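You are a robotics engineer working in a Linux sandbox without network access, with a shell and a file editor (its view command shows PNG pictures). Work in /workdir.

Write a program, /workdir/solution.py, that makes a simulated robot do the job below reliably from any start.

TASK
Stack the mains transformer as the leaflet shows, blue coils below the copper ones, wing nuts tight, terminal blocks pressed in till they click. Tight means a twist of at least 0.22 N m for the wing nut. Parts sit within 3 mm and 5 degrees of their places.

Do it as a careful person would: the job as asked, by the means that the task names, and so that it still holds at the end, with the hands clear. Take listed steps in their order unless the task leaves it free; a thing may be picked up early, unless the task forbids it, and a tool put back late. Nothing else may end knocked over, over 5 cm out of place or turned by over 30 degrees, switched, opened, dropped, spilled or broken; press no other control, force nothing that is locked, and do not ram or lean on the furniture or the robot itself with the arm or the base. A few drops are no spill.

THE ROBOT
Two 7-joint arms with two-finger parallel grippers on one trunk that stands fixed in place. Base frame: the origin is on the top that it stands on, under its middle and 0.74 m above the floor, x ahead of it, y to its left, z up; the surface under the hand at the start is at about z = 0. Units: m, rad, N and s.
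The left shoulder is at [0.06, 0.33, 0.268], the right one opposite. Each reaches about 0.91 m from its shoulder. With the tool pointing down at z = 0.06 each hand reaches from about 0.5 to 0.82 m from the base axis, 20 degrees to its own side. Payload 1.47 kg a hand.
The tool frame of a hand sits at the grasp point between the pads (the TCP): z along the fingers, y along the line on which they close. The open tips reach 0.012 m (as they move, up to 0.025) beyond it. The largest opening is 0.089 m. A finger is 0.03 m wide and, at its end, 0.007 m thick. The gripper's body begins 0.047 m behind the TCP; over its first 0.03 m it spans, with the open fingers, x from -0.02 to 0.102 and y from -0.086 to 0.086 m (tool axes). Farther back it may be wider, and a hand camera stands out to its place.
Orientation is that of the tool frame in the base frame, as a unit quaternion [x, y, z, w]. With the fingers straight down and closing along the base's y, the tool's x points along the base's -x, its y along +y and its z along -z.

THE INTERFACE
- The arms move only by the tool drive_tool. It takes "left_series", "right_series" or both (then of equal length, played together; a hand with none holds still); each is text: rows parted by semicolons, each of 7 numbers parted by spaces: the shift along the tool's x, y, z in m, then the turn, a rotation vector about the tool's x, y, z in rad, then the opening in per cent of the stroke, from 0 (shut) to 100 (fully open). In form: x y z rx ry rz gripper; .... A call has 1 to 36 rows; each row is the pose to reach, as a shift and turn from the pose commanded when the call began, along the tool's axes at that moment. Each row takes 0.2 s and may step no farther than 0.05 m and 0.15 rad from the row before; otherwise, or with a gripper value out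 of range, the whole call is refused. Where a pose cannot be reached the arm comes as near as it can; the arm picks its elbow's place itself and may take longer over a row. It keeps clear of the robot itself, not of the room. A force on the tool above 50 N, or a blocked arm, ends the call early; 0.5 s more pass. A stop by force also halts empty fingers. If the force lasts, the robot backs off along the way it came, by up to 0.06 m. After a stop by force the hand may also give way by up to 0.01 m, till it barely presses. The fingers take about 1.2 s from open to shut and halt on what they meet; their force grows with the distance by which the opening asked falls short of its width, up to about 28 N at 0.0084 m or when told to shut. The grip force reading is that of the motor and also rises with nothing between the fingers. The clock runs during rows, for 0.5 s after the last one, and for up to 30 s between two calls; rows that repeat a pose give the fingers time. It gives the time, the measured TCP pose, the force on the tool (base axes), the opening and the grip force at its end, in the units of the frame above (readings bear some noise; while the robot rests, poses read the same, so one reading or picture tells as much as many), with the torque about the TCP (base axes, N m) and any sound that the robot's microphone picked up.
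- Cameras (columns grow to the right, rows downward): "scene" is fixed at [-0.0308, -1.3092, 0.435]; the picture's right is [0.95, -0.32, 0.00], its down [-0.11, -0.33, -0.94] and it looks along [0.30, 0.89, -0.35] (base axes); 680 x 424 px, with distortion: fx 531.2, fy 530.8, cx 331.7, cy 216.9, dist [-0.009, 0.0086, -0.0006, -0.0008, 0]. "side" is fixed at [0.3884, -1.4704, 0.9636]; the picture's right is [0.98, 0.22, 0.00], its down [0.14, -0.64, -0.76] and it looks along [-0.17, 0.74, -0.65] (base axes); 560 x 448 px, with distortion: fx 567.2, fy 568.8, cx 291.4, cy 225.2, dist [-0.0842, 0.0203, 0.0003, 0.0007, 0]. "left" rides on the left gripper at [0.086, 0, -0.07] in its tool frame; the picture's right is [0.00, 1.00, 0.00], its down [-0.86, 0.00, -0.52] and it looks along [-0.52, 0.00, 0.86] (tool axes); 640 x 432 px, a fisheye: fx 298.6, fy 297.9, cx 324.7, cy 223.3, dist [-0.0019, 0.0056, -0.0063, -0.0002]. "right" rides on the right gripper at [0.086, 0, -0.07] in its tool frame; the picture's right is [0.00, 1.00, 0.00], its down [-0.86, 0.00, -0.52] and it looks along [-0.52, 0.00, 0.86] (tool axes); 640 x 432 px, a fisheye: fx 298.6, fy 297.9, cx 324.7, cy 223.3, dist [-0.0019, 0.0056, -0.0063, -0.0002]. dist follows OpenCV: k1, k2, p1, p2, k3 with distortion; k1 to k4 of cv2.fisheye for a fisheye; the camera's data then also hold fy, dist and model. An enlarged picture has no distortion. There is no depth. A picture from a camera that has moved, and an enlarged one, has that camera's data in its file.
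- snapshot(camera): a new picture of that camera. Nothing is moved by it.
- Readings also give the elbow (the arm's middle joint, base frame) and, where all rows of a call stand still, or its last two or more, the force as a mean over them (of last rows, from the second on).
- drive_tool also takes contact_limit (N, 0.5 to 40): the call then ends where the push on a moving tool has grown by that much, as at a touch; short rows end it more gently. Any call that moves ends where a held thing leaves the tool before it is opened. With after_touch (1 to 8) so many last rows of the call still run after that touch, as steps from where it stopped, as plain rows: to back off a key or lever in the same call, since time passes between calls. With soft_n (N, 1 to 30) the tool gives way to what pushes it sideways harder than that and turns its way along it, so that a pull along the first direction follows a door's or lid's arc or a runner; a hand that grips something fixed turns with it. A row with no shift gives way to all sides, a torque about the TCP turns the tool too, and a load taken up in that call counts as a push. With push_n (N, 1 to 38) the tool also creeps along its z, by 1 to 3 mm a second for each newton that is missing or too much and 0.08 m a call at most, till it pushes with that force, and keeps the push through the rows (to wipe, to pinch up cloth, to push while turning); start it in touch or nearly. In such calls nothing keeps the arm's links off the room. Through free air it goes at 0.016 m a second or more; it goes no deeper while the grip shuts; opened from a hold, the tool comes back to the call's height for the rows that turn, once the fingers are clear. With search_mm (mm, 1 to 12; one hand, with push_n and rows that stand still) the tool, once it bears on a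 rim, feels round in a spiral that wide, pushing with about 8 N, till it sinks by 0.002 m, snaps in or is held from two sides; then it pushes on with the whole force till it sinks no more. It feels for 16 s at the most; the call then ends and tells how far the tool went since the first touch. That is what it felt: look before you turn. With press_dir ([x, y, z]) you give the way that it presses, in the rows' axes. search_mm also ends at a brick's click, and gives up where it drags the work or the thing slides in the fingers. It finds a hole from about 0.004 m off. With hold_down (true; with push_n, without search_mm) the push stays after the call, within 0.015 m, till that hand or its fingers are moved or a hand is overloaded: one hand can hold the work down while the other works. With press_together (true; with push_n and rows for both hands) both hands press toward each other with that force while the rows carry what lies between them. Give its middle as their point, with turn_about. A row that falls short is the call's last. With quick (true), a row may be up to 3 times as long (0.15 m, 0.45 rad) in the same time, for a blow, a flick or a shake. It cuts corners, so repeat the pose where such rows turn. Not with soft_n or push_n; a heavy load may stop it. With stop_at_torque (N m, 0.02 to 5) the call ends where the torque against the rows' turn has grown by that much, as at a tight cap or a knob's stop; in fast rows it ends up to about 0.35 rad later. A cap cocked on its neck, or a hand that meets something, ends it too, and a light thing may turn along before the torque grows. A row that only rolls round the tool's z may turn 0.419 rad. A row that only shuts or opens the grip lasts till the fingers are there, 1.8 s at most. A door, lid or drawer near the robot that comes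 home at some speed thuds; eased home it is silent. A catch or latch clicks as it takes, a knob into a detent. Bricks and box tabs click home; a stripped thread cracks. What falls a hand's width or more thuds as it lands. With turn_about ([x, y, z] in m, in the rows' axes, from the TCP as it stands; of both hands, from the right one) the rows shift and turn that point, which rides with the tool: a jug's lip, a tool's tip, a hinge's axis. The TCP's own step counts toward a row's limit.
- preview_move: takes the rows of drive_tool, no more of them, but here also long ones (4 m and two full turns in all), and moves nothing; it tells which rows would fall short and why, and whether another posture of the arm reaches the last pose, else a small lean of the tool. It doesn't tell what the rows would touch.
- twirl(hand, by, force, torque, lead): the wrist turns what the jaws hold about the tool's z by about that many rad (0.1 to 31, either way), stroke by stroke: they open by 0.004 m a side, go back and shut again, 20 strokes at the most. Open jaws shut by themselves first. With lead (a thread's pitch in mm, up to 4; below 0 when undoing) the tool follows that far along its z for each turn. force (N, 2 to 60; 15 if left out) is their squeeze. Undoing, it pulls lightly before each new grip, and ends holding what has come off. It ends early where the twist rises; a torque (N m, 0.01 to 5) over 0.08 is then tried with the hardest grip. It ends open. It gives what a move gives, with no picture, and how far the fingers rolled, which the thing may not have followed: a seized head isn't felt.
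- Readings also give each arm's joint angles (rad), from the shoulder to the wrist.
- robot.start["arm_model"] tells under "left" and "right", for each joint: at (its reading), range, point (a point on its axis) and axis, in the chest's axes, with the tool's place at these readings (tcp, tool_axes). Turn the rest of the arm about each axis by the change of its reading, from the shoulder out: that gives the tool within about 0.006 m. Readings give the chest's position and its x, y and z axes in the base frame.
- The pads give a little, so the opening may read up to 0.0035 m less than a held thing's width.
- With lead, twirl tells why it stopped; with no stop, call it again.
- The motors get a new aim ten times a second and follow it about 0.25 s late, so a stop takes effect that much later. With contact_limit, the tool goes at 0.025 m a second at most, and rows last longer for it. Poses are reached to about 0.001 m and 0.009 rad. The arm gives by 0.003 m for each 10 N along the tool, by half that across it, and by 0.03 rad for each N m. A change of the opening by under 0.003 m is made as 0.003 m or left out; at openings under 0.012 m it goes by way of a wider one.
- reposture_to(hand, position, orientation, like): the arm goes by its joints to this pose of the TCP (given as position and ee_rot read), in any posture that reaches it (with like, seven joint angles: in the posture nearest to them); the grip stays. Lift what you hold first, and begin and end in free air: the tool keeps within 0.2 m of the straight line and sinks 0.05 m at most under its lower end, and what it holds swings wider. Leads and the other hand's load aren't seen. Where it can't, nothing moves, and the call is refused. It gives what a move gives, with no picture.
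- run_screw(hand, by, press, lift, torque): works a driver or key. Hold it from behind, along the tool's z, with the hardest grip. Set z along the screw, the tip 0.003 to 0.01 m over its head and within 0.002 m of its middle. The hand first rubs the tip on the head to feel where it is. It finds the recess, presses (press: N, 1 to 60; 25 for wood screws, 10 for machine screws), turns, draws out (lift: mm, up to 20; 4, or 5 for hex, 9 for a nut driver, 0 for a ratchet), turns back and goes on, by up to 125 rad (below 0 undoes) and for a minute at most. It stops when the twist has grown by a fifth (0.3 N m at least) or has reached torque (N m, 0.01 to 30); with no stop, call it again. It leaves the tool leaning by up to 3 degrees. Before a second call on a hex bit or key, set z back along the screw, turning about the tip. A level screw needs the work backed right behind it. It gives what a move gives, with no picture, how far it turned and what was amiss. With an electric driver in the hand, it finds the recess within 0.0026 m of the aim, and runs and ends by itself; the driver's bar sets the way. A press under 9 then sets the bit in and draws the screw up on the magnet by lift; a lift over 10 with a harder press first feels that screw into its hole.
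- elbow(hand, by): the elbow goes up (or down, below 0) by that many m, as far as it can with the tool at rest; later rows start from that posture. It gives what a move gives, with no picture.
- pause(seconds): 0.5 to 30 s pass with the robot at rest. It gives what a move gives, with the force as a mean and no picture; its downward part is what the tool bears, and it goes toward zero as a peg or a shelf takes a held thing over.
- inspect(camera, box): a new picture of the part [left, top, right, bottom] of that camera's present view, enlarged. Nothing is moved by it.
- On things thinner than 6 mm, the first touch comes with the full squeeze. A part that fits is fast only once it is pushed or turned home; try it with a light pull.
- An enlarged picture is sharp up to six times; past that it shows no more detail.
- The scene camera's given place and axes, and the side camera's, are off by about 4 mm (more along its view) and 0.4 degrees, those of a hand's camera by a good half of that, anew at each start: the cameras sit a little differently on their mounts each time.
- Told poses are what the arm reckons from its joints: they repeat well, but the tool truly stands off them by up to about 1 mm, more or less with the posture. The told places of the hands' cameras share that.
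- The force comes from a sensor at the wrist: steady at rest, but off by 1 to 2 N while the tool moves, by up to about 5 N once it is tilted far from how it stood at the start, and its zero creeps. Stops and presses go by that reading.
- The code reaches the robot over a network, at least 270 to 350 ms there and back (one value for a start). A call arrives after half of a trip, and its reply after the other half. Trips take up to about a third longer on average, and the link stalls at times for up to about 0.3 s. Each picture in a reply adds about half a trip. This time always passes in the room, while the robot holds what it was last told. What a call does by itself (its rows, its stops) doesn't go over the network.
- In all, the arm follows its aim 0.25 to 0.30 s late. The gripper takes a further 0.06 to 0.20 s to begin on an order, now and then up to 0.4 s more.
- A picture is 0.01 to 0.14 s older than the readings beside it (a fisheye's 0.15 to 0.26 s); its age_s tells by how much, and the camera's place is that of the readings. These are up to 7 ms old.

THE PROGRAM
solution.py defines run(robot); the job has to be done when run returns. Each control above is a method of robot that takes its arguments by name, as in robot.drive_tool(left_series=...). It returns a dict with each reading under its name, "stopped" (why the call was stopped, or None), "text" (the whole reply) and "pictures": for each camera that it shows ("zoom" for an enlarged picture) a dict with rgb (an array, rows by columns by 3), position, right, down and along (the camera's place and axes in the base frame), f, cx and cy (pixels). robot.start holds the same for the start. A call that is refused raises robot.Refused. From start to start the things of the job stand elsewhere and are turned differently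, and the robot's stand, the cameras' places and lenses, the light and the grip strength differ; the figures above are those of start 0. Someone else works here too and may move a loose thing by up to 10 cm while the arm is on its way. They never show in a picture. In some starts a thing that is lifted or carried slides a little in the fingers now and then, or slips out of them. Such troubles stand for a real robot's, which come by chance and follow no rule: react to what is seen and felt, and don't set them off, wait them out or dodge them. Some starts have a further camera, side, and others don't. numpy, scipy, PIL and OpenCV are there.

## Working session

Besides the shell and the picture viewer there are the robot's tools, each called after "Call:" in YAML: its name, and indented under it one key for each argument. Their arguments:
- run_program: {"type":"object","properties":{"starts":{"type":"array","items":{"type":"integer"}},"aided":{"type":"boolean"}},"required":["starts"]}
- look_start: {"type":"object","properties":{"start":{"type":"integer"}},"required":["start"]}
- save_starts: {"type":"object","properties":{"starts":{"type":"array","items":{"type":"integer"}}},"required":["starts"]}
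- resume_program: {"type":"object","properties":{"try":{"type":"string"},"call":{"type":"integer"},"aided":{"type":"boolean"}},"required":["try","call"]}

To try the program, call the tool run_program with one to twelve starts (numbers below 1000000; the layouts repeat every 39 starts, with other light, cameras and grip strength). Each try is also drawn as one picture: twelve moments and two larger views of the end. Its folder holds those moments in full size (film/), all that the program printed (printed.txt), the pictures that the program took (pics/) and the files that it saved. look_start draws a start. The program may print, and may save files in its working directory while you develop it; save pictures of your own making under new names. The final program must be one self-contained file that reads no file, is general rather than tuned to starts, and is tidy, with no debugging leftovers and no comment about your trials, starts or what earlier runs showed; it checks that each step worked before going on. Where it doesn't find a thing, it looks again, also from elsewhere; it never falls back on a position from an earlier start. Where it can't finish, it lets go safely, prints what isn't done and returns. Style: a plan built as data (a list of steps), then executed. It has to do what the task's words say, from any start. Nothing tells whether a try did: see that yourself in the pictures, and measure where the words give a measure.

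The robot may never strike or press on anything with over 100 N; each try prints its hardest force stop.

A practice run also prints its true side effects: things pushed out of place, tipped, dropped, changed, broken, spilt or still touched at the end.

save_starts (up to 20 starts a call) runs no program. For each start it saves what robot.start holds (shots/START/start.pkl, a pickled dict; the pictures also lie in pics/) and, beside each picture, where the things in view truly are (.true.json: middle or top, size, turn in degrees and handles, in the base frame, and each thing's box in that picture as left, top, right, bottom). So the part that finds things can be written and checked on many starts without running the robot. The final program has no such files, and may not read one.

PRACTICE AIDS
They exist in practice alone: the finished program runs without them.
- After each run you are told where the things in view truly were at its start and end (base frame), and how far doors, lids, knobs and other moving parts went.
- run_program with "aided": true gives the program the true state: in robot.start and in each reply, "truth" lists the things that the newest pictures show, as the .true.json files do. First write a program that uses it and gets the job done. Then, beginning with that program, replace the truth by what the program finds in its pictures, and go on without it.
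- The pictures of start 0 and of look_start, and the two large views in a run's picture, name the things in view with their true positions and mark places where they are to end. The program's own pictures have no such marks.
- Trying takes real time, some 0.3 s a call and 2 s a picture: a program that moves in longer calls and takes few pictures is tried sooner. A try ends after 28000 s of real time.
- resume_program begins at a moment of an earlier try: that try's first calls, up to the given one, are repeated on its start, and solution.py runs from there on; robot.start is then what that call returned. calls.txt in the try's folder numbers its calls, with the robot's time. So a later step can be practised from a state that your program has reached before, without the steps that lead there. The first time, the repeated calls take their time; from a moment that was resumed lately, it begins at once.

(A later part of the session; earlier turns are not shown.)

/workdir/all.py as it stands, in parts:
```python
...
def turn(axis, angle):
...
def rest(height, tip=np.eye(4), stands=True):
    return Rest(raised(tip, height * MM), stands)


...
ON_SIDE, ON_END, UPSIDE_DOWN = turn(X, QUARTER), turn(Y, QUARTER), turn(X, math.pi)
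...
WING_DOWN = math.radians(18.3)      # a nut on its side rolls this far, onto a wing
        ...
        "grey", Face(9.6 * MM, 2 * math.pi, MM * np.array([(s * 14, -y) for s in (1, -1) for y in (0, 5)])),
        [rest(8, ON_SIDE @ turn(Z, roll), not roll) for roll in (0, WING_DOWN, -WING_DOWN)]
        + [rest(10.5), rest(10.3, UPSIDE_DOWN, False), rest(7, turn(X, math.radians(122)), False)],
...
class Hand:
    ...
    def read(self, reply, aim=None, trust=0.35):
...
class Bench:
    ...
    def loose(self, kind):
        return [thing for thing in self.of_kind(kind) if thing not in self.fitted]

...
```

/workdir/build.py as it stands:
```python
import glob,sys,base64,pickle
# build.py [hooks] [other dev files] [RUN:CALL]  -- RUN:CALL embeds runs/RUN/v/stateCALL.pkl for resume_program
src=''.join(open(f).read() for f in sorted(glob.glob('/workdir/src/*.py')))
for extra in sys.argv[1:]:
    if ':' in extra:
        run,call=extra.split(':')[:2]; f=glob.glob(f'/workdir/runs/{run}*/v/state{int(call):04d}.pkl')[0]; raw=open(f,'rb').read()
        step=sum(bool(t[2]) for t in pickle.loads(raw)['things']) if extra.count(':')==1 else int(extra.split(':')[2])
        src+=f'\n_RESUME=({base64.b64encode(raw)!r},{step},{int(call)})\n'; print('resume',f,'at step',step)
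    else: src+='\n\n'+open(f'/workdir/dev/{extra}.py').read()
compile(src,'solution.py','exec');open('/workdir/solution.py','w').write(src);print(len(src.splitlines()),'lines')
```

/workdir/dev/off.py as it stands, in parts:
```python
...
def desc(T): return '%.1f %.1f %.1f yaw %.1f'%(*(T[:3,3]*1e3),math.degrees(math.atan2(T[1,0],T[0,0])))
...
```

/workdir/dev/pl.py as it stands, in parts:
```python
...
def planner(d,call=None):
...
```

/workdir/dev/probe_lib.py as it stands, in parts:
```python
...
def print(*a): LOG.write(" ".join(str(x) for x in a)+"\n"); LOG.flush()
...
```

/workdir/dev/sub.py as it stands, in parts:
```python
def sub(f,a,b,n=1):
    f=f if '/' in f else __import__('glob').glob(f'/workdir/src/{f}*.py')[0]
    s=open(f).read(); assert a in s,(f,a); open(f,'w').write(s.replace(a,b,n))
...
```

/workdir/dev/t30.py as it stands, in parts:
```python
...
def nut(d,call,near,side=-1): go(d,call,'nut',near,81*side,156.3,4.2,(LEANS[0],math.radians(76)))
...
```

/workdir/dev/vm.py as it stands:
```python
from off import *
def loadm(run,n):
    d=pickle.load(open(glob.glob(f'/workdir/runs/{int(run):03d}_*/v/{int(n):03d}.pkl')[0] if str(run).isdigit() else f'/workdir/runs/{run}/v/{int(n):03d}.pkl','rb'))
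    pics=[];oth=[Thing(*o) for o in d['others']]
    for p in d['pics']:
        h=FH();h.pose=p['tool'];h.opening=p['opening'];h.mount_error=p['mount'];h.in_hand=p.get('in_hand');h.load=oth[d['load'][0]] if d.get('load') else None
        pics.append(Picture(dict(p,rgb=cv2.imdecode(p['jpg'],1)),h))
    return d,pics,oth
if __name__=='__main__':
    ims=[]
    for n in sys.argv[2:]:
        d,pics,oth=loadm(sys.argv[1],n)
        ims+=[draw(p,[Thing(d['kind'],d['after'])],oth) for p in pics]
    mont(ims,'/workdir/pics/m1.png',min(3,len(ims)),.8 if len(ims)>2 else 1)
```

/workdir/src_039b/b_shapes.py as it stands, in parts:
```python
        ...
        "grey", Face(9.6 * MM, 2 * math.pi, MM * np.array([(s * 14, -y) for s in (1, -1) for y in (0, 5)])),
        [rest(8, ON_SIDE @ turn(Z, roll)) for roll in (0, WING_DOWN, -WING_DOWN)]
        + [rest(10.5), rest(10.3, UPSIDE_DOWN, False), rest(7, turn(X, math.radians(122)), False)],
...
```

```bash
cd /workdir && sed -n 290,549p src/g_worker.py; cat src/h_plan.py
```

```text
                    self.travel(leg.hand, self.viewpoint(leg, side))
                    leg.views.append(self.seat_picture(leg))
            if not leg.views:
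                raise OutOfReach(f"the {leg.hand.name} arm finds no way to the {leg.seat.holder.kind}")
            self.measure_holder(leg.seat.holder, leg.views)

    def align(self, leg):
        """Brings the load just above its seat, and measures both once more."""
        hand, seat, holder = leg.hand, leg.seat, leg.seat.holder
        for _ in range(3):
            tool = seat.place @ inverse(hand.in_hand)
            self.travel(hand, raised(tool, seat.rise + HOVER * (1 if holder else 3)), [raised(tool, seat.rise / 2), tool])
            expected = inverse(seat.place) @ hand.load.pose
            if not self.measure_load(hand) and holder:
                raise Trouble(f"the {hand.load.kind} is not seen in the fingers")
            if holder:
                picture, others = self.seat_picture(leg), self.bench.besides(holder)
                if len(picture.visible_edges(holder.shape, holder.pose, others)) > 40 and (
                        support(holder.shape, holder.pose, [picture], others) < 0.2):
                    raise Moved(f"the {holder.kind} has moved")
                self.measure_holder(holder, [*leg.views, picture])
            change = to_twist(inverse(expected) @ inverse(seat.place) @ hand.load.pose)
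            if np.linalg.norm(change * (1, 1, 1, 0.03, 0.03, 0.03)) < 1.2 * MM:
                return

    def enter(self, hand, seat):
        """Starts the load over or into its holder, feeling round where it bears on the rim."""
        started = max(seat.rise - 6 * MM, hand.load.shape.dip)
        for x, y in FEELERS:
            tool = shift(x, y) @ seat.place @ inverse(hand.in_hand)
            if x or y:
                hand.follow([raised(tool, seat.rise + 2 * MM)])
            if hand.sink(raised(tool, started), 6, 1 * MM) < 1.7 * MM:
                return tool
        hand.rise(LOOK_HEIGHT / 2)
        raise Trouble(f"the {hand.load.kind} does not fit onto the {seat.holder.kind}")

    def put(self, leg):
        """Lowers the load into its seat. Where the finger tips touch first, it is let go from there."""
        hand, seat, thing = leg.hand, leg.seat, leg.thing
        self.align(leg)
        tool = self.enter(hand, seat) if seat.rise > 6 * MM else seat.place @ inverse(hand.in_hand)
        if seat.rise > 12 * MM or not seat.holder:
            hand.sink(raised(tool, 5 * MM), 7, 4 * MM)
        short = hand.sink(raised(tool, -1.5 * MM), 3, 1 * MM) - 1.5 * MM
        tips = moved_balls(tool, tip_balls(hand.opening))
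        overhang = max(floor_of(thing.shape, seat.place) - (tips[:, 2] - tips[:, 3]).min(), 0)
        if seat.holder and short > 3 * MM + overhang * (not thing.shape.spins):
            raise Trouble(f"the {thing.kind} stops short of its seat")
        self.let_go(leg)
        if not (leg.last and thing.shape.spins):
            if not self.look_at(hand, thing) or leg.last and not seat.holds(thing):
                raise Lost(f"the {thing.kind} is not seen where it was put")

    @staticmethod
    def let_go(leg):
        hand = leg.hand
        hand.load, leg.thing.pose = None, leg.seat.settled(leg.thing.shape)
        width = max(leg.grip.width, hand.opening)
        hand.set_fingers(width + 2 * LET_GO_ROOM)
        hand.rise(leg.seat.rise + LOOK_HEIGHT / 2)
        hand.set_fingers(width + 4 * FINGER_ROOM)

    @staticmethod
    def free(hand):
        """Opens the fingers that have lost their load, and lifts them clear of what they may have closed on."""
        if hand.load:
            hand.load = None
            hand.set_fingers(max(hand.opening + 2 * LET_GO_ROOM, hand.empty + 2 * FINGER_ROOM))
            with contextlib.suppress(Blocked, OutOfReach):
                hand.rise(np.clip(STUD_TOP * MM + 0.03 - hand.pose[2, 3], 2 * MM, LOOK_HEIGHT))

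    def tighten(self, nut, seat, snug=False):
        """Runs a nut down with the hand that is at ease there; if that is hindered, the hands take turns."""
        for hand in self.planner.hands_for(seat.place) * 2:
            try:
                self.calibrate(hand)
                return self.run_down(hand, nut, seat, snug)
            except (Blocked, OutOfReach) as trouble:
                print(f"{trouble}; trying again")
                hand.set_fingers(WING_ROOM)
        raise GiveUp("no hand can turn the nut")

    def run_down(self, hand, nut, seat, snug):
        """Turns a nut by its wings, half a turn at a time, until it is down and bears the twist."""
        bearing = polar(seat.place, hand.arm.base)[1]
        hand.asked = WING_ROOM
        self.travel(hand, raised(self.over_wings(nut, nut.pose[:3, 3], bearing), LOOK_HEIGHT / 2))
        self.measure_nut(hand, nut, seat)
        axis, tight = nut.pose[:3, 3], False
        for stroke in range(STROKES_A_NUT):
            starting = nut.pose[2, 3] > seat.place[2, 3] - 1.2 * PITCH
            grasp = self.over_wings(nut, axis, bearing)
            hand.follow([shift(*grasp[:3, 3] - hand.aim[:3, 3]) @ hand.aim])
            hand.roll(axis, wrapped(heading_of(hand.aim) - bearing) - wrapped(heading_of(grasp) - bearing), FAST_ROLL)
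            hand.set_fingers(0)
            angle, sunk = wrapped(heading_of(grasp) - bearing) + STROKE_END, 0.0
            if starting:
                snug = hand.roll(axis, angle, FAST_ROLL, push_n=4 + min(stroke // 3, 5), stop_at_torque=0.15)
            elif not snug:
                sunk = PITCH * angle / (2 * math.pi)
                snug = hand.roll(axis, angle, FAST_ROLL, sunk, stop_at_torque=0.12)
            if snug and nut.pose[2, 3] > NUT_DOWN + 2.5 * MM:
                hand.roll(axis, wrapped(heading_of(hand.aim) - bearing) - STROKE_END, FAST_ROLL / 2)
            elif snug:
                tight = self.twist(hand, axis)
            nut.pose = shift(*axis[:2], nut.pose[2, 3] - sunk * (not snug)) @ turn(Z, heading_of(hand.pose))
            force = hand.force
            hand.set_fingers(WING_ROOM)
            axis = axis + 0.1 * MM * (force - hand.force)
            if starting or snug or stroke % 3 == 0:
                self.measure_nut(hand, nut, seat)
            if tight:
                break
            snug = False
        hand.rise(LOOK_HEIGHT / 2)
        if not tight:
            raise GiveUp("the nut does not come tight")

    @staticmethod
    def twist(hand, axis):
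        """Turns on in small steps, and tells whether the twist has come up to TIGHT."""
        for _ in range(12):
            hand.roll(axis, 0.08, 0.04)
            if hand.torque[Z] > TIGHT:
                return True
        return False

    @staticmethod
    def over_wings(nut, axis, bearing):
        """The tool pose for pinching the wings' faces that leaves the wrist most room to turn on."""
        ahead = (math.atan2(nut.pose[1, 0], nut.pose[0, 0]) - bearing + STROKE_END - 0.5) % math.pi + 0.5
        return tool_pose((*axis[:2], nut.pose[2, 3] + WINGS_BELOW_TCP), bearing - STROKE_END + ahead)

    def measure_nut(self, hand, nut, seat):
        """Fits the nut on its stud; as its wings may lie in any direction, that is searched if need be."""
        picture = hand.zoom(nut.pose[:3, 3], 0.06)
        if not any(self.measure(nut, [picture], ON_STUD, spans) for spans in (
                (0, 0, 3.6 * MM, 0, 0, 0.3), (2.4 * MM, 2.4 * MM, 6 * MM, 0, 0, QUARTER))) or (
                gap_between(nut.pose, seat.place) > 4 * MM):
            hand.rise(LOOK_HEIGHT / 2)
            raise Lost("the nut is not on its stud")

    def plug(self, leg):
        """Feels the terminal's pegs into their holes and presses until it clicks."""
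        hand, seat, thing = leg.hand, leg.seat, leg.thing
        self.align(leg)
        hand.heard = ""
        hand.lower(seat.place @ inverse(hand.in_hand), 2, 0.5 * MM)
        hand.drive([hand.aim] * 3, push_n=CLICK_PUSH, search_mm=4)
        if not hand.clicked:
            if not self.measure_load(hand) or np.linalg.norm((thing.pose - seat.place)[:3, 3]) > 3.5 * MM:
                raise Trouble("the terminal's pegs did not find their holes")
        self.let_go(leg)
        if not hand.clicked:
            above = tool_pose(seat.place[:3, 3], heading_of(hand.pose)) @ shift(z=-tip_reach(0) - 9 * MM)
            hand.asked = 0
            hand.follow([raised(above, 25 * MM), raised(above, 10 * MM)])
            hand.lower(above, 3, 1 * MM)
            hand.drive([hand.aim] * 8, push_n=CLICK_PUSH + 6)
            hand.rise(LOOK_HEIGHT / 2)
        if not hand.clicked:
            raise Trouble("the terminal did not click")

    # ---- a step from start to end

    def deliver(self, leg, finish):
        """Brings the load into the leg's seat, or else sets it down for a new grip; tells whether it is fitted."""
        hand = leg.hand
        for attempt in range(5):
            try:
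                if attempt:
                    self.view_holder(leg)
                else:
                    hand.rise(40 * MM)
                (finish if leg.last else Worker.put)(self, leg)
                return leg.last
            except Trouble as trouble:
                if isinstance(trouble, (Lost, GiveUp)) or not hand.load:
                    raise
                print(f"{trouble}; trying again")
                depth = (leg.seat.place - hand.load.pose)[2, 3] + leg.seat.rise
                if gap_between(hand.load.pose, leg.seat.place) < 0.02:
                    with contextlib.suppress(Blocked, OutOfReach):
                        hand.rise(max(depth + LOOK_HEIGHT / 2, 2 * MM))
                if attempt or isinstance(trouble, (Blocked, OutOfReach)):
                    self.planner.failed += [(hand, leg.end)] * 2
                    leg = self.planner.way_out(leg)
        raise GiveUp(f"the {hand.load.kind} cannot be set down")

    def put_right(self, views):
        """Looks at the parts that merely stand on the stack, and puts back one that has been nudged."""
        for thing, seat in list(self.bench.fitted.items()):
            if not seat.rise:
                seen = self.measure(thing, views, STANDING, (7 * MM, 7 * MM, 0, 0, 0, 0.15))
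                if not (seen and seat.holds(thing)):
                    del self.bench.fitted[thing]
                    if not seen:
                        self.find_again(thing)
                    self.fit(thing.kind, seat, Worker.put)
                    raise Replan(f"the {thing.kind} had to be put right")

    def fit(self, kind, seat, finish):
        """Brings a part of the kind to the seat, with stops on the way where needed."""
        bench = self.bench
        loose = bench.loose(kind) or [self.seek(kind, seat.place)]
        thing = min(loose, key=lambda each: gap_between(each.pose, seat.place))
        for _ in range(LEGS_A_PART):
            try:
                if finish is Worker.plug or not seat.holds(thing):
                    leg = self.planner.first_leg(thing, seat)
                    target = leg.end
                    self.calibrate(leg.hand)
                    self.view_holder(leg)
                    if leg.last and kind == "bar":
                        self.put_right(leg.views)
                    target = leg.start
                    self.take(leg)
                    if not self.deliver(leg, finish):
                        continue
                if thing.shape.spins:
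                    self.tighten(thing, seat)
                break
            except Lost as trouble:
                print(f"{trouble}; looking for it")
                for hand in self.hands.values():
                    self.free(hand)
                thing = self.find_again(thing)
            except Trouble as trouble:
                if isinstance(trouble, GiveUp) or leg.hand.load:
                    raise
                print(f"{trouble}; trying again")
                hands = [leg.hand] if isinstance(trouble, OutOfReach) else self.hands.values()
                self.planner.failed += [(hand, target) for hand in hands] * trouble.weight
                if isinstance(trouble, Moved):
                    with contextlib.suppress(Moved):
                        self.measure_holder(leg.seat.holder, self.look_wide(leg.seat.holder.pose), 0.11)
        else:
            raise GiveUp(f"the {kind} did not get to its place")
        bench.fitted[thing] = seat

    def retighten(self):
        """Tries the nuts again, since tightening one may ease the other."""
        for nut, seat in self.bench.fitted.items():
            if nut.kind == "nut":
                self.tighten(nut, seat, snug=True)

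    def withdraw(self):
        """Sets down what is still held, and takes the hands out of the way."""
        for hand in self.hands.values():
            with contextlib.suppress(Trouble, self.robot.Refused):
                if hand.load:
                    hand.lower(raised(hand.aim, -hand.load.pose[2, 3]), 3, 4 * MM)
                    hand.load = None
                    hand.set_fingers(hand.opening + 2 * FINGER_ROOM)
                    hand.rise(LOOK_HEIGHT)
            with contextlib.suppress(Trouble, self.robot.Refused):
                self.park(hand)


# ---------------------------------------------------------------- the leaflet's steps

@dataclass
class Fit:
    """Bring a part to its seat."""
    kind: str
    x: float            # the part's middle along its holder (mm)
    z: float            # and its height (mm)
    rise: float         # how far it is lowered over its leg or stud (mm)
    finish: callable = Worker.put
    holder: str = "core"
    leans: tuple = LEANS

    def __call__(self, worker):
        holder = worker.bench.of_kind(self.holder)[0]
        worker.fit(self.kind, Seat(shift(self.x * MM, 0, self.z * MM), holder, self.rise * MM, self.leans), self.finish)


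def pair(kind, x, bottom, height, over):
    return [(kind, Fit(kind, side * x, bottom + height / 2, over - bottom)) for side in (1, -1)]


PLAN = [
    ("finding the parts", Worker.find_everything),
    *pair("spacer", LEG, PLATE_TOP, 6, LEG_TOP),
    *pair("blue coil", LEG, PLATE_TOP + 6, 28, LEG_TOP),
    *pair("spacer", LEG, PLATE_TOP + 34, 6, LEG_TOP),
    *pair("copper coil", LEG, PLATE_TOP + 40, 28, LEG_TOP),
    ("yoke", Fit("yoke", 0, LEG_TOP + 12, 0)),
    *pair("sleeve", STUD, COLLAR_TOP, 94, STUD_TOP),
    ("bar", Fit("bar", 0, BAR_TOP - 4, STUD_TOP - BAR_TOP + 8)),
    *pair("washer", STUD, BAR_TOP, 3, STUD_TOP),
    *(("nut", Fit("nut", side * STUD, STUD_TOP + 6.3, 4.2, leans=(LEANS[0], math.radians(76)))) for side in (1, -1)),
    ("tightening the nuts", Worker.retighten),
    *(("terminal", Fit("terminal", side * SOCKET, 4 + 8, 7, Worker.plug, "bar", (0, 0))) for side in (1, -1)),
]


def run(robot):
    worker, done = Worker(robot), 0
    try:
        for _, step in PLAN:
            step(worker)
            done += 1
    except (Trouble, robot.Refused) as trouble:
        print(f"Stopped: {trouble}. Not done: {', '.join(name for name, _ in PLAN[done:])}.")
    worker.withdraw()
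```

```bash
cd /workdir && cat src/d_arm.py; cat dev/t30.py; cat dev/sub.py; cat dev/ld.sh dev/lg.sh
```

```text
# ---------------------------------------------------------------- arms and hands

STROKE, EMPTY = 0.0887, 1.2 * MM
ROW_SHIFT, ROW_TURN, ROWS_A_CALL = 0.045, 0.135, 36
JOINT_MARGIN, WRIST = 0.08, 0.25     # the wrist lies about that far behind the TCP
STRETCHED = 0.638                    # from the shoulder to the wrist
FAR = 30 * MM


def polar(poses, base):
    """Radius and bearing from an arm's base, height, bearing less heading, and lean."""
    x, y = poses[..., 0, 3] - base[0], poses[..., 1, 3] - base[1]
    bearing = np.arctan2(y, x)
    twist = wrapped(bearing - heading_of(poses))
    return np.stack([np.hypot(x, y), bearing, poses[..., 2, 3], twist, lean_of(poses)], -1)


def heading_of(poses):
    return np.arctan2(poses[..., 0, 1], -poses[..., 1, 1])


def lean_of(poses):
    return np.arctan2(poses[..., 2, 0], -poses[..., 2, 2])


def from_polar(place, base):
    radius, bearing, height, twist, lean = place
    position = (base[0] + radius * math.cos(bearing), base[1] + radius * math.sin(bearing), height)
    return tool_pose(position, bearing - twist, lean)


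class Arm:
    """The joints of one arm, to judge beforehand which poses it reaches in comfort."""

    def __init__(self, model, chest):
        axes, points = np.array(model["axis"]) @ chest[:3, :3].T, to_world(chest, np.array(model["point"]))
        self.at, self.base, self.hand_side = np.array(model["at"]), points[0], round(axes[0, 2])
        self.low, self.high = (np.array(model["range"]) + (JOINT_MARGIN, -JOINT_MARGIN)).T
        self.tool = chest @ make_pose(np.transpose(model["tool_axes"]), model["tcp"])
        self.axes, self.points = np.c_[axes, np.zeros(7)], np.c_[points, np.ones(7)]
        self.screws = np.zeros((7, 4, 4))
        self.screws[:, :3, :3] = np.cross(np.eye(3), axes[:, None])
        self.screws[:, :3, 3] = np.cross(points, axes)

    def forward(self, joints):
        """Tool poses, and each joint's axis and a point on it."""
        frames, axes, points = np.tile(np.eye(4), (len(joints), 1, 1)), [], []
        for k, screw in enumerate(self.screws):
            axes.append(frames[:, :3] @ self.axes[k])
            points.append(frames[:, :3] @ self.points[k])
            angle = (joints[:, k] - self.at[k])[:, None, None]
            frames = frames @ (np.eye(4) + np.sin(angle) * screw + (1 - np.cos(angle)) * (screw @ screw))
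        return frames @ self.tool, np.stack(axes, 1), np.stack(points, 1)

    def solve(self, poses):
        """Joint angles for the poses, and a cost that grows near the limits (inf: out of reach)."""
        place = polar(poses @ shift(z=-WRIST), self.base)
        joints = np.tile([0.0, 0.2, 0.0, 2.0, 0.0, 1.0, 0.0], (len(poses), 1))
        joints[:, 0], joints[:, 6] = self.hand_side * place[:, 1], self.hand_side * place[:, 3]
        freedom = np.array([1, 1, 0.25, 1, 1, 1, 1])
        for _ in range(24):
            tools, axes, points = self.forward(joints)
            turns = Rotation.from_matrix(poses[:, :3, :3] @ tools[:, :3, :3].swapaxes(1, 2)).as_rotvec()
            miss = np.c_[poses[:, :3, 3] - tools[:, :3, 3], 0.3 * turns]
            rates = np.dstack([np.cross(axes, tools[:, None, :3, 3] - points), 0.3 * axes]) * freedom[:, None]
            step = (rates @ np.linalg.solve(rates.swapaxes(1, 2) @ rates + 2e-4 * np.eye(6), miss[..., None]))[..., 0]
            step /= np.maximum(1, abs(step).max(1, keepdims=True) / 0.35)
            joints = np.clip(joints + step * freedom, self.low, self.high)
        room = np.minimum(joints - self.low, self.high - joints).min(1)
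        stretch = np.linalg.norm(points[:, 5] - self.base, axis=1)
        cost = (0.6 * np.clip(1 - room / 0.3, 0, 1) + np.clip((stretch - 0.6) / 0.04, 0, 2)
                + 0.3 * abs(joints[:, 2]) + 0.2 * joints[:, 4] ** 2 + 0.03 * joints[:, 6] ** 2)
        return joints, np.where((np.linalg.norm(miss, axis=1) < 1.5 * MM) & (stretch < STRETCHED), cost, np.inf)

    def solve_many(self, poses):
        """The same, solving only one of the poses that lie close together."""
        first, back = alike_among(poses, (0.1, 0.1, 0.1, 0.012))
        return tuple(result[back] for result in self.solve(poses[first]))

    def link_balls(self, joints):
        """Balls (x, y, z, radius) round the wrist and forearm."""
        points = self.forward(joints)[2]
        shares = np.array([0.0, 0.25, 0.5])[:, None]
        middles = points[:, None, 5] * (1 - shares) + points[:, None, 3] * shares
        return np.dstack([middles, np.full(middles.shape[:2], (0.085, 0.07, 0.075))])


def tip_balls(opening):
    """Balls (x, y, z, radius) that fill the finger tips, in the tool frame."""
    y, tip = opening / 2 / MM, tip_reach(opening) / MM
    half = [(x, y + out, tip - 1.2, 1.2) for x in (-14.3, -7, 0, 7, 14.3) for out in (1.2, 5.8)]
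    half += [(x, y + 3.5, tip - back, 3.5) for x in (-12, -4, 4, 12) for back in (6, 13)]
    return np.vstack([half, np.multiply(half, (1, -1, 1, 1))]) * MM


def hand_balls(opening):
    """Balls that fill fingers, body and camera."""
    y, tip = opening / 2 / MM, tip_reach(opening) / MM
    half = [(x, y + 3.5, tip - back, 3.5) for x in (-12, 12) for back in (22, 31, 40)]
    half += [(x, y + 7, tip - back, 7) for x in (-4, 4) for back in (21, 32, 43)]
    half += [(x, y + out, tip - back, 13) for x in (-3, 3) for out, back in ((12, 53), (24, 65), (36, 79))]
    half += [(x, y, -53, 6) for x in (-15.5, -5, 5, 15.5) for y in (4, 12, 21, 31)]
    half += [(0, 11, -68, 20), (0, 32, -68, 20), (0, 26, -95, 28), (0, 15, -140, 40),
             (-42, 10, -105, 16), (-42, 10, -122, 16)]
    middle = [(93, 0, -83, 25), (50, 0, -122, 12), (64, 0, -112, 12), (78, 0, -103, 12),
              (0, 0, -190, 54), (0, 0, -255, 78)]
    return np.vstack([tip_balls(opening), np.vstack([half, np.multiply(half, (1, -1, 1, 1)), middle]) * MM])


def load_balls(shape):
    """Balls that fill a carried part, in its own frame."""
    radius = max(shape.half_sizes.min(), 7 * MM)
    ticks = [np.linspace(-1, 1, math.ceil(half / radius)) * max(half - radius, 0) for half in shape.half_sizes]
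    return np.array([(*middle, 1.3 * radius) for middle in itertools.product(*ticks)])


def moved_balls(poses, balls):
    middles = balls[..., :3] @ poses[..., :3, :3].swapaxes(-1, -2) + poses[..., None, :3, 3]
    return np.concatenate([middles, np.broadcast_to(balls[..., 3:], (*middles.shape[:-1], 1))], -1)


def clearance(balls, things, above=-np.inf, below=np.inf):
    """The least distance, up to FAR, of each set of balls from the solids whose tops lie in a range."""
    flat = np.ascontiguousarray(balls.reshape(-1, 4).T)
    gaps, lows, highs = np.full(flat.shape[1], FAR), flat[:3] - flat[3] - FAR, flat[:3] + flat[3] + FAR
    for thing in things:
        solids = thing.shape.solids
        middles, halves = to_world(thing.pose, solids[:, :3]), solids[:, 3:6] @ abs(thing.pose[:3, :3].T)
        chosen = (above < (middles + halves)[:, Z]) & ((middles + halves)[:, Z] <= below)
        if chosen.any():
            low, high = (middles - halves)[chosen].min(0)[:, None], (middles + halves)[chosen].max(0)[:, None]
            near = np.flatnonzero(((highs > low) & (lows < high)).all(0))
            if len(near):
                local = to_local(thing.pose, flat[:3, near].T)
                gaps[near] = np.minimum(gaps[near], distance_to(solids[chosen], local) - flat[3, near])
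    return gaps.reshape(balls.shape[:-1]).min(-1)


def between(start, end, shift_step=ROW_SHIFT, turn_step=ROW_TURN):
    """Evenly spaced poses after start up to end."""
    twist = to_twist(inverse(start) @ end)
    count = max(1, math.ceil(np.linalg.norm(twist[:3]) / shift_step - 1e-6),
                math.ceil(np.linalg.norm(twist[3:]) / turn_step - 1e-6))
    return [start @ from_twist(twist * k / count) for k in range(1, count + 1)]


class Hand:
    """One arm with its gripper and camera.

    Rows count from the commanded pose, which the robot does not tell and reaches with some
    scatter. It is kept as aim: the sum of the rows, drawn toward the readings.
    """

    def __init__(self, robot, name):
        self.robot, self.name = robot, name
        start = robot.start
        self.arm = Arm(start["arm_model"][name], make_pose(np.transpose(start["chest axes"]), start["chest position"]))
        self.mount_error, self.calibrated = np.eye(4), False
        self.load, self.heard = None, ""
        self.gripped = self.in_hand = np.eye(4)     # the load in the tool frame: as gripped, as last seen
        self.read(start)
        self.asked, self.empty = self.opening, EMPTY    # the opening asked for, and that under which the load is gone
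        self.lens = Picture(start["pictures"][name], self)

    def read(self, reply, aim=None, trust=0.35):
        self.pose = make_pose(Rotation.from_quat(reply[self.name + "_ee_rot"]).as_matrix(),
                              reply[self.name + "_position"])
        self.aim = self.pose if aim is None else aim @ from_twist(trust * to_twist(inverse(aim) @ self.pose))
        self.opening = reply[self.name + "_opening"]
        self.joints = np.array(reply[self.name + "_joint angles"])
        self.force = np.array(reply[self.name + "_ft_force"])
        self.torque = np.array(reply[self.name + "_wrist_torque"])
        self.heard += str(reply.get("heard", ""))
        if self.load:
            self.load.pose = self.pose @ self.in_hand

    @property
    def clicked(self):
        """Whether a push fit has been heard to go home, and not to come out again."""
        return max(self.heard.rfind("snap"), self.heard.rfind("click")) > self.heard.rfind("pop")

    def series(self, poses):
        share = float(np.clip(100 * self.asked / STROKE, 0, 100))
        rows = np.array([to_twist(inverse(self.aim) @ pose) for pose in poses])
        for before, row in zip(rows, rows[1:]):
            if np.linalg.norm(row[3:] - before[3:]) > math.pi:
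                row[3:] -= 2 * math.pi * unit(row[3:])
        return {self.name + "_series": ";".join(" ".join(f"{v:.5f}" for v in (*row, share)) for row in rows)}

    def drive(self, rows, trust=0.35, **options):
        """Plays the poses as rows, and tells why the robot stopped early, if it did."""
        reply = self.robot.drive_tool(**self.series(rows), **options)
        short = any("out of reach" in key for key in reply)
        self.read(reply, None if short or reply["stopped"] or "push_n" in options else rows[-1], trust)
        self.check_load(reply)
        if short:
            raise OutOfReach(f"the {self.name} arm fell short")
        return reply["stopped"]

    def check_load(self, reply):
        if self.load and self.opening < self.empty:
            raise Lost(f"the {self.load.kind} slipped from the fingers")
        if self.load and "left the tool" in str(reply["stopped"]):
            for _ in range(2):
                self.set_fingers(self.asked)
            raise Blocked(f"the {self.load.kind} has shifted in the fingers")

    def reposture(self, pose):
        """Goes by the joints to a plain posture at the pose, and tells whether the robot would."""
        try:
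            reply = self.robot.reposture_to(hand=self.name, position=pose[:3, 3].tolist(),
                                            orientation=Rotation.from_matrix(pose[:3, :3]).as_quat().tolist(),
                                            like=self.arm.solve(pose[None])[0][0].tolist())
        except self.robot.Refused:
            return False
        self.read(reply)
        self.check_load(reply)
        return True

    def follow(self, poses):
        """Moves through free air along the poses."""
        rows = [row for a, b in zip([self.aim, *poses], poses) for row in between(a, b)]
        while rows:
            rows = between(self.aim, rows[0])[:-1] + rows + rows[-1:] * (len(rows) < ROWS_A_CALL)
            way = [self.aim, *rows[:ROWS_A_CALL]]
            if self.drive(way[1:], 0.35 if len(rows) < 5 else 0.8):
                reached = np.argmin([np.linalg.norm(row - self.pose) for row in way])
                self.drive(between(self.aim, way[max(reached - 2, 0)]))
                raise Blocked(f"the {self.name} arm met something on its way")
            rows = rows[ROWS_A_CALL:]

    def lower(self, pose, limit, step, way=UP):
        """Comes straight down to the pose until the push grows by limit; tells how far short of it that was."""
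        height = (self.aim - pose)[:3, 3] @ way
        top = raised(pose, height, way)
        rows = between(self.aim, top, 1 * MM, 0.02) + between(top, pose, max(step, height / 24))
        stopped = self.drive(rows[-ROWS_A_CALL:], 0.1, contact_limit=limit)
        short = (self.pose - pose)[:3, 3] @ way
        if stopped and gap_between(self.pose, raised(pose, short, way)) < 1.5 * MM:
            self.aim = raised(pose, short, way)
        return short

    def sink(self, pose, limit, step):
        """Lowers again after each touch, for as long as that gains ground."""
        before, short = np.inf, self.lower(pose, limit, step)
        while 1.5 * MM < short < before - 0.6 * MM:
            before, short = short, self.lower(pose, limit, step)
        return short

    def rise(self, height):
        self.follow([raised(self.aim, height)])

    def lift_elbow(self):
        """Long moves let the elbow drift to one side, where the joints soon reach their stops."""
        if abs(self.joints[2]) > 0.7:
            with contextlib.suppress(self.robot.Refused):
                self.read(self.robot.elbow(hand=self.name, by=0.2), self.aim, 0.0)

    def roll(self, axis, angle, step, descent=0.0, **options):
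        """Turns clockwise about the upright through the point axis, sinking by descent."""
        shares = np.linspace(0, 1, 1 + min(math.ceil(abs(angle) / step), ROWS_A_CALL))[1:]
        return self.drive([shift(*axis[:2], -descent * share) @ turn(Z, -angle * share) @ shift(*-axis[:2]) @ self.aim
                           for share in shares], **options)

    def arc_to(self, end, bulge):
        """Poses that swing the wrist round the arm's base. For a wide turn the tool hangs straight
        on the way, since turning it while it leans can wind the wrist up against its stops."""
        ends = np.array([tool_pose(pose[:3, 3], heading_of(pose), lean_of(pose)) for pose in (self.pose, end)])
        first, last = polar(ends @ shift(z=-WRIST), self.arm.base)
        first[2], last[2] = ends[:, 2, 3]
        if abs(first[3]) > 2 and first[3] * self.arm.hand_side * self.joints[6] < 0:
            first[3] -= math.copysign(2 * math.pi, first[3])
        corners = np.array([first[3:], (first[3], 0), (last[3], 0), last[3:]])
        corners = corners if abs(last - first)[3] > 0.7 else corners[[0, -1]]
        turned = np.cumsum(np.r_[0, abs(np.diff(corners, axis=0)).max(1) + 1e-6])
        change = abs(last - first)
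        shares = np.linspace(0, 1, 2 + int(max(change[0] / 0.03, change[1] * max(first[0], last[0]) / 0.03,
                                               turned[-1] / 0.12)))
        places = first + shares[:, None] * (last - first)
        places[:, 0] += bulge * np.sin(math.pi * shares) ** 0.5
        places[:, 3:] = np.transpose([np.interp(shares * turned[-1], turned, column) for column in corners.T])
        poses = np.array([from_polar(place, self.arm.base) for place in places]) @ shift(z=WRIST)
        poses[:, 2, 3] = places[:, 2]
        return np.array([poses[0], *(pose for pair in zip(poses, poses[1:]) for pose in between(*pair, 0.032))])

    def would_reach(self, poses):
        poses = poses[::-1][::1 + len(poses) // ROWS_A_CALL][::-1]
        return "fall short" not in self.robot.preview_move(**self.series(poses))["text"]

    def set_fingers(self, opening):
        self.asked = min(opening, STROKE)
        self.drive([self.aim] * 2, 0.0)

    def snapshot(self):
        return Picture(self.robot.snapshot(camera=self.name)["pictures"][self.name], self)

    def zoom(self, point, size):
        """An enlarged picture that spans size at the point."""
        point = to_world(self.lens.tool @ inverse(self.pose), point)
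        height, width = self.lens.image.shape[:2]
        half = int(np.clip(size / 2 / self.lens.pixel_size(point), 45, 170))
        column, row = np.clip(self.lens.project(point), half, (width - half, height - half)).astype(int).tolist()
        box_asked = [column - half, row - half, column + half, row + half]
        return Picture(self.robot.inspect(camera=self.name, box=box_asked)["pictures"]["zoom"], self)

    def balls(self):
        """Balls round the hand and what it carries, in the tool frame."""
        own = hand_balls(max(self.opening, self.asked))
        return np.vstack([own, moved_balls(self.in_hand, load_balls(self.load.shape))]) if self.load else own


exec(open('/workdir/dev/pl.py').read())
def go(d,call,kind,near,x,z,rise,leans=LEANS):
    p,st=planner(d,call);core=p.bench.of_kind('core')[0]
    t=min(p.bench.loose(kind),key=lambda t:np.hypot(*(t.pose[:2,3]-near)));t0=time.time()
    try:
        l=p.first_leg(t,Seat(shift(x*MM,0,z*MM),core,rise*MM,leans));print(d,kind,desc(t.pose),l.hand.name,tl(l.start),tl(l.end),'last' if l.last else 'stop up%.0f'%math.degrees(math.acos(l.seat.place[2,2])),'w%.0f'%(l.grip.width*1e3),'rough'*l.grip.rough,'%.1f'%l.grip.cost,'%.0fs'%(time.time()-t0),flush=True)
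    except Trouble as e: print(d,kind,e,'%.0fs'%(time.time()-t0))
def nut(d,call,near,side=-1): go(d,call,'nut',near,81*side,156.3,4.2,(LEANS[0],math.radians(76)))
if __name__=='__main__':
    import cProfile,pstats
    cProfile.run("nut('039_start1',587,(.163,-.48))",'/tmp/prof');pstats.Stats('/tmp/prof').sort_stats('cumtime').print_stats(14)
def sub(f,a,b,n=1):
    f=f if '/' in f else __import__('glob').glob(f'/workdir/src/{f}*.py')[0]
    s=open(f).read(); assert a in s,(f,a); open(f,'w').write(s.replace(a,b,n))
def cut(f,a,z,b):
    "replace from the start of a up to (not including) z"
    f=f if '/' in f else __import__('glob').glob(f'/workdir/src/{f}*.py')[0]
    s=open(f).read(); i=s.index(a); j=s.index(z,i+1) if z else len(s); open(f,'w').write(s[:i]+b+s[j:])
#!/bin/bash
# ld.sh RUN FROM TO [startS]: all log lines of calls FROM..TO, shortened
awk -v a=$2 -v b=$3 '{c=substr($1,2)+0} c>=a && c<=b' /workdir/runs/$(printf %03d $1)_${4:-*}/log.txt | grep -v 'nut False s0.[0-5]' | sed -E 's/^\[([0-9]+) [0-9]+ [0-9]+s\] +/\1 /; s/ Q[-0-9.,]+ e[0-9]+/'"${Q:+&}"'/; s/stopped in row/stop/; s/: contact.*//; s/contact_limit/cl/; s/drive //' | cut -c1-${W:-150}
#!/bin/bash
# lg.sh RUN [startS]: log without drive lines and failed alternatives
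grep -h -v -E '\] +\. |nut False s0.[0-5]' /workdir/runs/$(printf %03d $1)_${2:-*}/log.txt | cut -c1-150
```

```bash
cd /workdir && bash dev/lg.sh 42 start50 | grep -n -E 'LEG|TROUBLE' | tail -32 | cut -c1-170; ls runs/042_start50/v | grep state | tr '\n' ' '
```

```text
36:[129 323 430s] LEG blue coil (350.7 364.9 14.0 y38.7 t0.0) left w50 (350.7 364.9 23.6 h39 l0) -> (323.9 -75.7 63.8 h-83 l0) last 0.1s
42:[157 386 462s] LEG spacer (311.8 218.1 20.0 y-0.9 t0.0) right w50 (311.8 218.1 38.4 h89 l0) -> (314.1 -0.2 88.5 h97 l-0) last 0.3s
48:[186 448 495s] LEG spacer (228.0 218.5 20.0 y1.6 t0.0) right w50 (228.0 218.5 38.4 h92 l0) -> (324.0 -75.9 89.4 h-83 l0) last 0.2s
54:[214 512 533s] LEG copper coil (81.5 -192.2 14.0 y36.8 t0.0) right w50 (85.4 -189.3 28.4 h-143 l30) -> (314.8 -5.1 102.1 h97 l30) last 0.7s
60:[242 578 575s] LEG copper coil (458.8 -438.3 14.0 y23.6 t0.0) right w50 (458.8 -438.3 23.6 h24 l-0) -> (324.1 -75.5 97.5 h97 l-0) last 0.1s
66:[268 625 611s] LEG yoke (426.8 207.8 12.0 y79.9 t0.0) right w24 (426.8 207.8 26.7 h80 l0) -> (319.6 -38.4 129.3 h97 l-0) last 0.2s
72:[292 664 642s] LEG sleeve (385.4 -203.1 57.0 y-0.0 t0.0) right w15 (385.4 -203.1 110.8 h15 l-0) -> (309.6 42.5 133.6 h52 l-0) last 3.0s
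78:[318 716 675s] LEG sleeve (401.0 -322.0 57.0 y0.0 t0.0) right w15 (401.0 -322.0 110.8 h0 l-0) -> (328.9 -118.6 134.3 h37 l-0) last 0.7s
84:[344 766 703s] LEG bar (208.3 -16.0 16.0 y97.4 t0.0) left w30 (208.3 -16.0 35.0 h-83 l0) -> (319.2 -38.2 149.6 h-83 l0) last 0.2s
91:[372 820 742s] LEG washer (256.3 -219.0 19.5 y-0.0 t0.0) left w24 (256.3 -219.0 40.2 h-0 l0) -> (309.2 42.6 156.8 h-53 l0) last 3.2s
97:[398 866 779s] LEG washer (271.6 -338.6 19.5 y-0.0 t0.0) right w24 (267.7 -338.6 43.5 h-0 l-15) -> (326.9 -120.5 160.0 h37 l-15) last 0.6s
103:[426 920 838s] LEG nut (248.3 -450.1 8.0 y-90.1 t0.0) right w39 (240.4 -450.1 28.2 h-0 l-15) -> (426.8 78.3 28.2 h150 l-15) stop 15.0s
108:[444 965 860s] LEG nut (421.8 84.4 8.0 y60.2 t18.3) right w39 (427.1 83.6 27.5 h-30 l-0) -> (409.1 92.4 26.5 h-49 l62) stop 4.7s
113:[462 1008 876s] LEG nut (419.1 84.9 10.5 y27.2 t0.0) left w39 (419.1 84.9 34.8 h-63 l-0) -> (309.2 42.2 180.1 h-53 l0) last 0.2s
130:[569 1225 1130s] LEG nut (401.9 -502.2 8.0 y15.7 t0.0) right w39 (403.5 -507.9 29.5 h106 l30) -> (393.8 -445.7 28.5 h-30 l-31) stop 3.7s
134:[582 1261 1140s] TROUBLE in take : the fingers did not close on the nut
135:[582 1261 1143s] LEG nut (402.0 -502.9 8.0 y15.9 t0.0) right w39 (403.4 -507.7 27.3 h-74 l0) -> (492.8 -410.3 26.6 h60 l61) stop 3.3s
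142:[585 1272 1147s] TROUBLE in take : the nut is not where it was
147:[609 1345 1245s] LEG nut (474.0 -517.7 8.0 y39.8 t18.3) right w39 (475.8 -522.7 27.4 h130 l-0) -> (494.8 -396.8 27.5 h10 l-0) stop 15.2s
153:[630 1417 1285s] LEG nut (499.7 -398.4 8.0 y-80.1 t18.3) right w39 (494.5 -397.4 27.5 h10 l0) -> (494.8 -396.8 27.5 h10 l0) stop 15.6s
159:[647 1460 1315s] LEG nut (500.8 -397.8 8.0 y-80.3 t18.3) right w39 (495.5 -396.8 27.5 h10 l0) -> (494.8 -396.8 27.5 h10 l0) stop 15.2s
164:[664 1501 1346s] LEG nut (500.4 -398.0 8.0 y-80.7 t18.3) right w39 (495.2 -396.9 27.5 h9 l0) -> (494.8 -396.7 27.5 h9 l0) stop 17.1s
169:[681 1543 1392s] LEG nut (500.5 -397.8 8.0 y-80.7 t18.3) right w39 (495.3 -396.7 27.5 h9 l0) -> (494.8 -396.7 27.5 h9 l0) stop 32.5s
174:[697 1586 1436s] LEG nut (500.7 -397.8 8.0 y-80.3 t18.3) right w39 (495.4 -396.8 27.5 h10 l0) -> (494.8 -396.7 27.5 h10 l0) stop 30.6s
176:[706 1621 1446s] TROUBLE in take : the fingers did not close on the nut
177:[706 1621 1469s] LEG nut (500.4 -398.1 8.0 y-80.3 t18.3) right w39 (495.1 -397.1 27.5 h10 l0) -> (435.0 -59.5 27.5 h40 l0) stop 23.1s
182:[722 1666 1513s] LEG nut (440.4 -58.2 8.0 y-49.9 t18.3) right w39 (435.4 -60.0 27.5 h40 l0) -> (415.0 -59.5 27.5 h40 l0) stop 27.8s
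188:[739 1711 1554s] LEG nut (419.8 -58.2 8.0 y-50.0 t18.3) right w39 (414.8 -59.9 27.5 h40 l0) -> (415.0 -59.5 27.5 h40 l0) stop 26.3s
195:[755 1755 1590s] LEG nut (420.1 -57.3 8.0 y-50.8 t18.3) right w39 (415.0 -59.0 27.5 h39 l0) -> (414.9 -59.5 27.5 h39 l0) stop 20.6s
202:[771 1800 1624s] LEG nut (420.2 -57.8 8.0 y-51.4 t18.3) right w39 (415.1 -59.5 27.5 h39 l0) -> (414.9 -59.4 27.5 h39 l0) stop 16.9s
208:[788 1844 1656s] LEG nut (419.7 -58.2 8.0 y-51.4 t18.3) right w39 (414.7 -59.9 27.5 h39 l0) -> (414.9 -59.4 27.5 h39 l0) stop 16.4s
215:[804 1888 1671s] TROUBLE in fit : the nut did not get to its place
state0049.pkl state0077.pkl state0104.pkl state0129.pkl state0157.pkl state0186.pkl state0214.pkl state0242.pkl state0268.pkl state0292.pkl state0318.pkl state0344.pkl state0372.pkl state0398.pkl state0426.pkl state0444.pkl state0462.pkl state0569.pkl state0582.pkl state0609.pkl state0630.pkl state0647.pkl state0664.pkl state0681.pkl state0697.pkl state0706.pkl state0722.pkl state0739.pkl state0755.pkl state0771.pkl state0788.pkl state0806.pkl 
```

```bash
cd /workdir && python3 - <<'E'
exec(open('/workdir/dev/sub.py').read())
sub('b',"[rest(8, ON_SIDE @ turn(Z, roll), not roll) for roll in (0, WING_DOWN, -WING_DOWN)]","[rest(8, ON_SIDE @ turn(Z, roll)) for roll in (0, WING_DOWN, -WING_DOWN)]")
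E
python3 build.py && cat dev/pl.py && cat > dev/t50.py <<'E'
exec(open('/workdir/dev/t30.py').read().split("if __name__")[0])
import sys
p,st=planner('042_start50',630)
for t in p.bench.loose('nut'): print(desc(t.pose))
nut('042_start50',630,p.bench.loose('nut')[0].pose[:2,3])
E
python3 dev/t50.py
```

```text
2396 lines
exec(open('/workdir/dev/off.py').read())
class OH:
    def __init__(s,name,start):
        s.name=name;s.arm=Arm(start["arm_model"][name], make_pose(np.transpose(start["chest axes"]), start["chest position"]));s.calibrated=True;s.load=None
def planner(d,call=None):
    f=sorted(glob.glob(f'/workdir/runs/{d}/v/state*.pkl'))[-1] if call is None else f'/workdir/runs/{d}/v/state{call:04d}.pkl'
    st=pickle.load(open(f,'rb'));b=Bench();b.things=[]
    for k,p,f,x in st['things']:
        t=Thing(k,p);b.things.append(t)
        if f:b.fitted[t]=f
    for t,f in b.fitted.items(): b.fitted[t]=Seat(f[0],b.of_kind(f[1])[0])
    b.area=st['area'];b.room.pose=st['room']
    return Planner(b,[OH(n,st['start']) for n in('right','left')]),st
def tl(T): return '(%.1f %.1f %.1f h%.0f l%.0f)'%(*(T[:3,3]*1e3),math.degrees(math.atan2(T[0,1],-T[1,1])),math.degrees(lean_of(T)))
def why(p,hand,thing,pose,g,placing=False,rise=0):
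    tool=pose@g.tool;j,c=hand.arm.solve(tool[None]);out=[tl(tool),'ik %.1f'%c[0],'up %.1f'%hand.arm.solve(raised(tool,.07)[None])[1][0],np.round(j[0],1)]
    for nm,balls in(('hand',moved_balls(tool,hand_balls(g.width+.012))),('link',hand.arm.link_balls(j)[0])):
        r=[(o.kind,round(1e3*min(clearance(balls+np.r_[0,0,h,0],[o]) for h in(0,.035,.07)))) for o in p.bench.obstacles(hand,thing)]
        out+=[nm,[x for x in r if x[1]<3]]
    return out
499.7 -398.4 8.0 yaw -80.1
042_start50 nut 499.7 -398.4 8.0 yaw -80.1 right (494.5 -397.4 27.5 h10 l0) (439.1 -52.5 27.4 h-60 l-0) stop up90 w39  2.8 9s
```

```bash
cd /workdir && ls dev | tr '\n' ' '; echo; cat dev/t43.py; echo ----; cat dev/t44.py; echo ----; cat dev/off.py; cat dev/drops.py
```

```text
around.py bench0.pkl bench13.pkl bench3.pkl bench4.pkl bench6.pkl bench7.pkl bench8.pkl bench9.pkl cal1.npy crop.py drops.py exp_nut.py few.py hooks.py ld.sh lg.sh m1.py meas.py nutexp.py nutgrips.py off.py pl.py probe_lib.py ps.py rect.py stats.py sub.py t1.py t10.py t11.py t12.py t13.py t14.py t15.py t16.py t17.py t2.py t20.py t21.py t22.py t23.pkl t23.py t24.py t25.py t26.py t27.py t28.py t29.py t3.py t30.py t31.py t32.py t33.py t34.py t35.py t36.py t37.py t38.py t39.py t4.py t40.py t41.py t42.py t43.py t44.py t5.py t50.py t6.py t7.py t8.py t9.py vl.sh vm.py x1.py x2.py x3.py x4.py x5.py 
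import sys;sys.path.append('/workdir/dev')
from vm import *
ims=[]
for a in sys.argv[1:]:
    r,n=a.split(':');d,pics,oth=loadm(r,n);t=Thing(d['kind'],d['after']);b=Bench();b.things=oth
    print(a,['%.2f'%support(t.shape,t.pose,[p],oth) for p in pics],'clash %.2f'%b.clash(t.shape,t.pose),[round(p.pixel_size(t.pose[:3,3])*1e3,2) for p in pics])
    for p in pics[:4]:
        im=draw(p,[t],oth);c=p.project(t.pose[:3,3]);r=int(.03/p.pixel_size(t.pose[:3,3]))
        ims.append(cv2.resize(cv2.getRectSubPix(im,(2*r,2*r),tuple(map(float,c))),(320,320)))
mont(ims,'/workdir/pics/m1.png',4,1)
----
exec(open('/workdir/dev/pl.py').read())
import time
for k in ('nut','spacer','sleeve','terminal','washer','bar','yoke','blue coil'):
    t=time.time();g=grips_of(k);print(k,len(g),'%.1fs'%(time.time()-t),end='; ')
S=SHAPES['nut']
for nm,side in [('side',S.rests[0].pose),('rolled',S.rests[1].pose)]:
    print('\n',nm)
    for g in grips_of('nut'):
        T=side@g.tool
        if abs(T[2,1])<ASLANT and LEANS[0]<lean_of(T)<LEANS[1]:
            b=moved_balls(T,tip_balls(g.width));low=(b[:,2]-b[:,3]).min()
            if low>0 and (nm=='rolled' or g.cost<1.4): print('  h%.0f l%.0f tilt%.0f c%.2f z%.1f low%.1f'%(np.degrees(heading_of(T)),np.degrees(lean_of(T)),np.degrees(T[2,1]),g.cost,T[2,3]*1e3,low*1e3),end=';')
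----
import sys,pickle,time;sys.path+=['/workdir','/workdir/dev']
import glob
src=''.join(open(f).read() for f in sorted(glob.glob('/workdir/src/*.py')))
exec(compile(src,'/workdir/all.py','exec')); open('/workdir/all.py','w').write(src)
from mont import mont
np.set_printoptions(suppress=True,precision=2,linewidth=200)
class FH:
    mount_error=np.eye(4);load=None
def load(f,hand=None):
    h=hand or FH();out=[]
    for d in pickle.load(open(f,'rb')):
        h.pose=make_pose(d['R'],d['p']);h.opening=d['opening']
        if 'mount' in d: h.mount_error=d['mount']
        p=Picture(d,h);p.tag=d['tag'];out.append(p)
    return out
def draw(pic,things,others=(),k=1,gam=.8,crop=None):
    im=cv2.resize((255*(pic.image/255)**gam).astype(np.uint8),None,fx=k,fy=k,interpolation=cv2.INTER_CUBIC)
    for t in things:
        e=pic.visible_edges(t.shape,t.pose,[o for o in others if o is not t])
        for u in (pic.project(to_world(t.pose,e[:,:3]))+.5)*k-.5: cv2.circle(im,(int(u[0]*16),int(u[1]*16)),16,(255,0,255),-1,cv2.LINE_AA,4)
    return im
NAMES={'transformer core':'core','iron yoke':'yoke','clamp bar':'bar','fibre spacer':'spacer','primary coil':'blue coil','secondary coil':'copper coil','stud sleeve':'sleeve','steel washer':'washer','wing nut':'nut'}
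def desc(T): return '%.1f %.1f %.1f yaw %.1f'%(*(T[:3,3]*1e3),math.degrees(math.atan2(T[1,0],T[0,0])))
import json
from PIL import Image
MOUNT=make_pose(np.stack([[0,1,0],[-0.8572,0,-0.515],[-0.515,0,0.8572]],1),(0.086,0,-0.07))
def runpic(d,n,hand=None,opening=0.0887,mount=None):
    f=glob.glob(f'/workdir/runs/{d}/pics/{n:03d}_*.json')[0];j=json.load(open(f));j['rgb']=np.array(Image.open(f[:-4]+'png').convert('RGB'))
    h=hand or FH();h.opening=opening
    R=Rotation.from_matrix(np.stack([j['right'],j['down'],j['along']],1)).as_matrix()
    h.pose=make_pose(R,j['position'])@inverse(MOUNT if mount is None else mount)
    return Picture(j,h)
def state(d,call=None):
    f=sorted(glob.glob(f'/workdir/runs/{d}/v/state*.pkl'))[0] if call is None else f'/workdir/runs/{d}/v/state{call:04d}.pkl'
    st=pickle.load(open(f,'rb'));return [Thing(k,p) for k,p,*_ in st['things']],st
# ---- dev: opens the fingers at a random moment of a carry, to practise the recovery
_D=dict(rows=None,rng=None,done=set(),p=_DROP_P if '_DROP_P' in globals() else 0.5)
def _arm_drop(r,c,w,leg):
    if _D['rng'] is None: _D['rng']=np.random.default_rng(int(abs(w.robot.start['pictures']['scene']['position'][0])*1e6) if 'scene' in w.robot.start['pictures'] else 1)
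    _D['rows']=None
    if id(leg.thing) not in _D['done'] and leg.thing.kind not in _D['done'] and _D['rng'].random()<_D['p']:
        _D['rows']=_D['rng'].uniform(0.15,1.0)
    _D['done'].add(id(leg.thing))
_wrap(Worker,'take',None,_arm_drop)
_drive=Hand.drive
def _dropping(self,rows,trust=.35,**o):
    if self.load and _D['rows'] is not None and not o and len(rows)>4:
        k=min(int(_D['rows']*len(rows)),len(rows)-1);_D['rows']=None;_D['done'].add(self.load.kind)
        rows=(rows+rows[-1:]*3)[:min(k+3,36)];ser=self.series(rows);key=list(ser)[0];R=[r.split() for r in ser[key].split(';')]
        for r in R[k:]: r[6]='%.2f'%min(100,100*(self.opening+.012)/STROKE)
        self.asked=self.opening+.012
        self.read(self.robot.drive_tool(**{key:';'.join(' '.join(r) for r in R)}));log('DROPPED',self.load.kind,'at',_tool(rows[k]))
        raise Lost('dropped')
    return _drive(self,rows,trust,**o)
Hand.drive=_dropping
```

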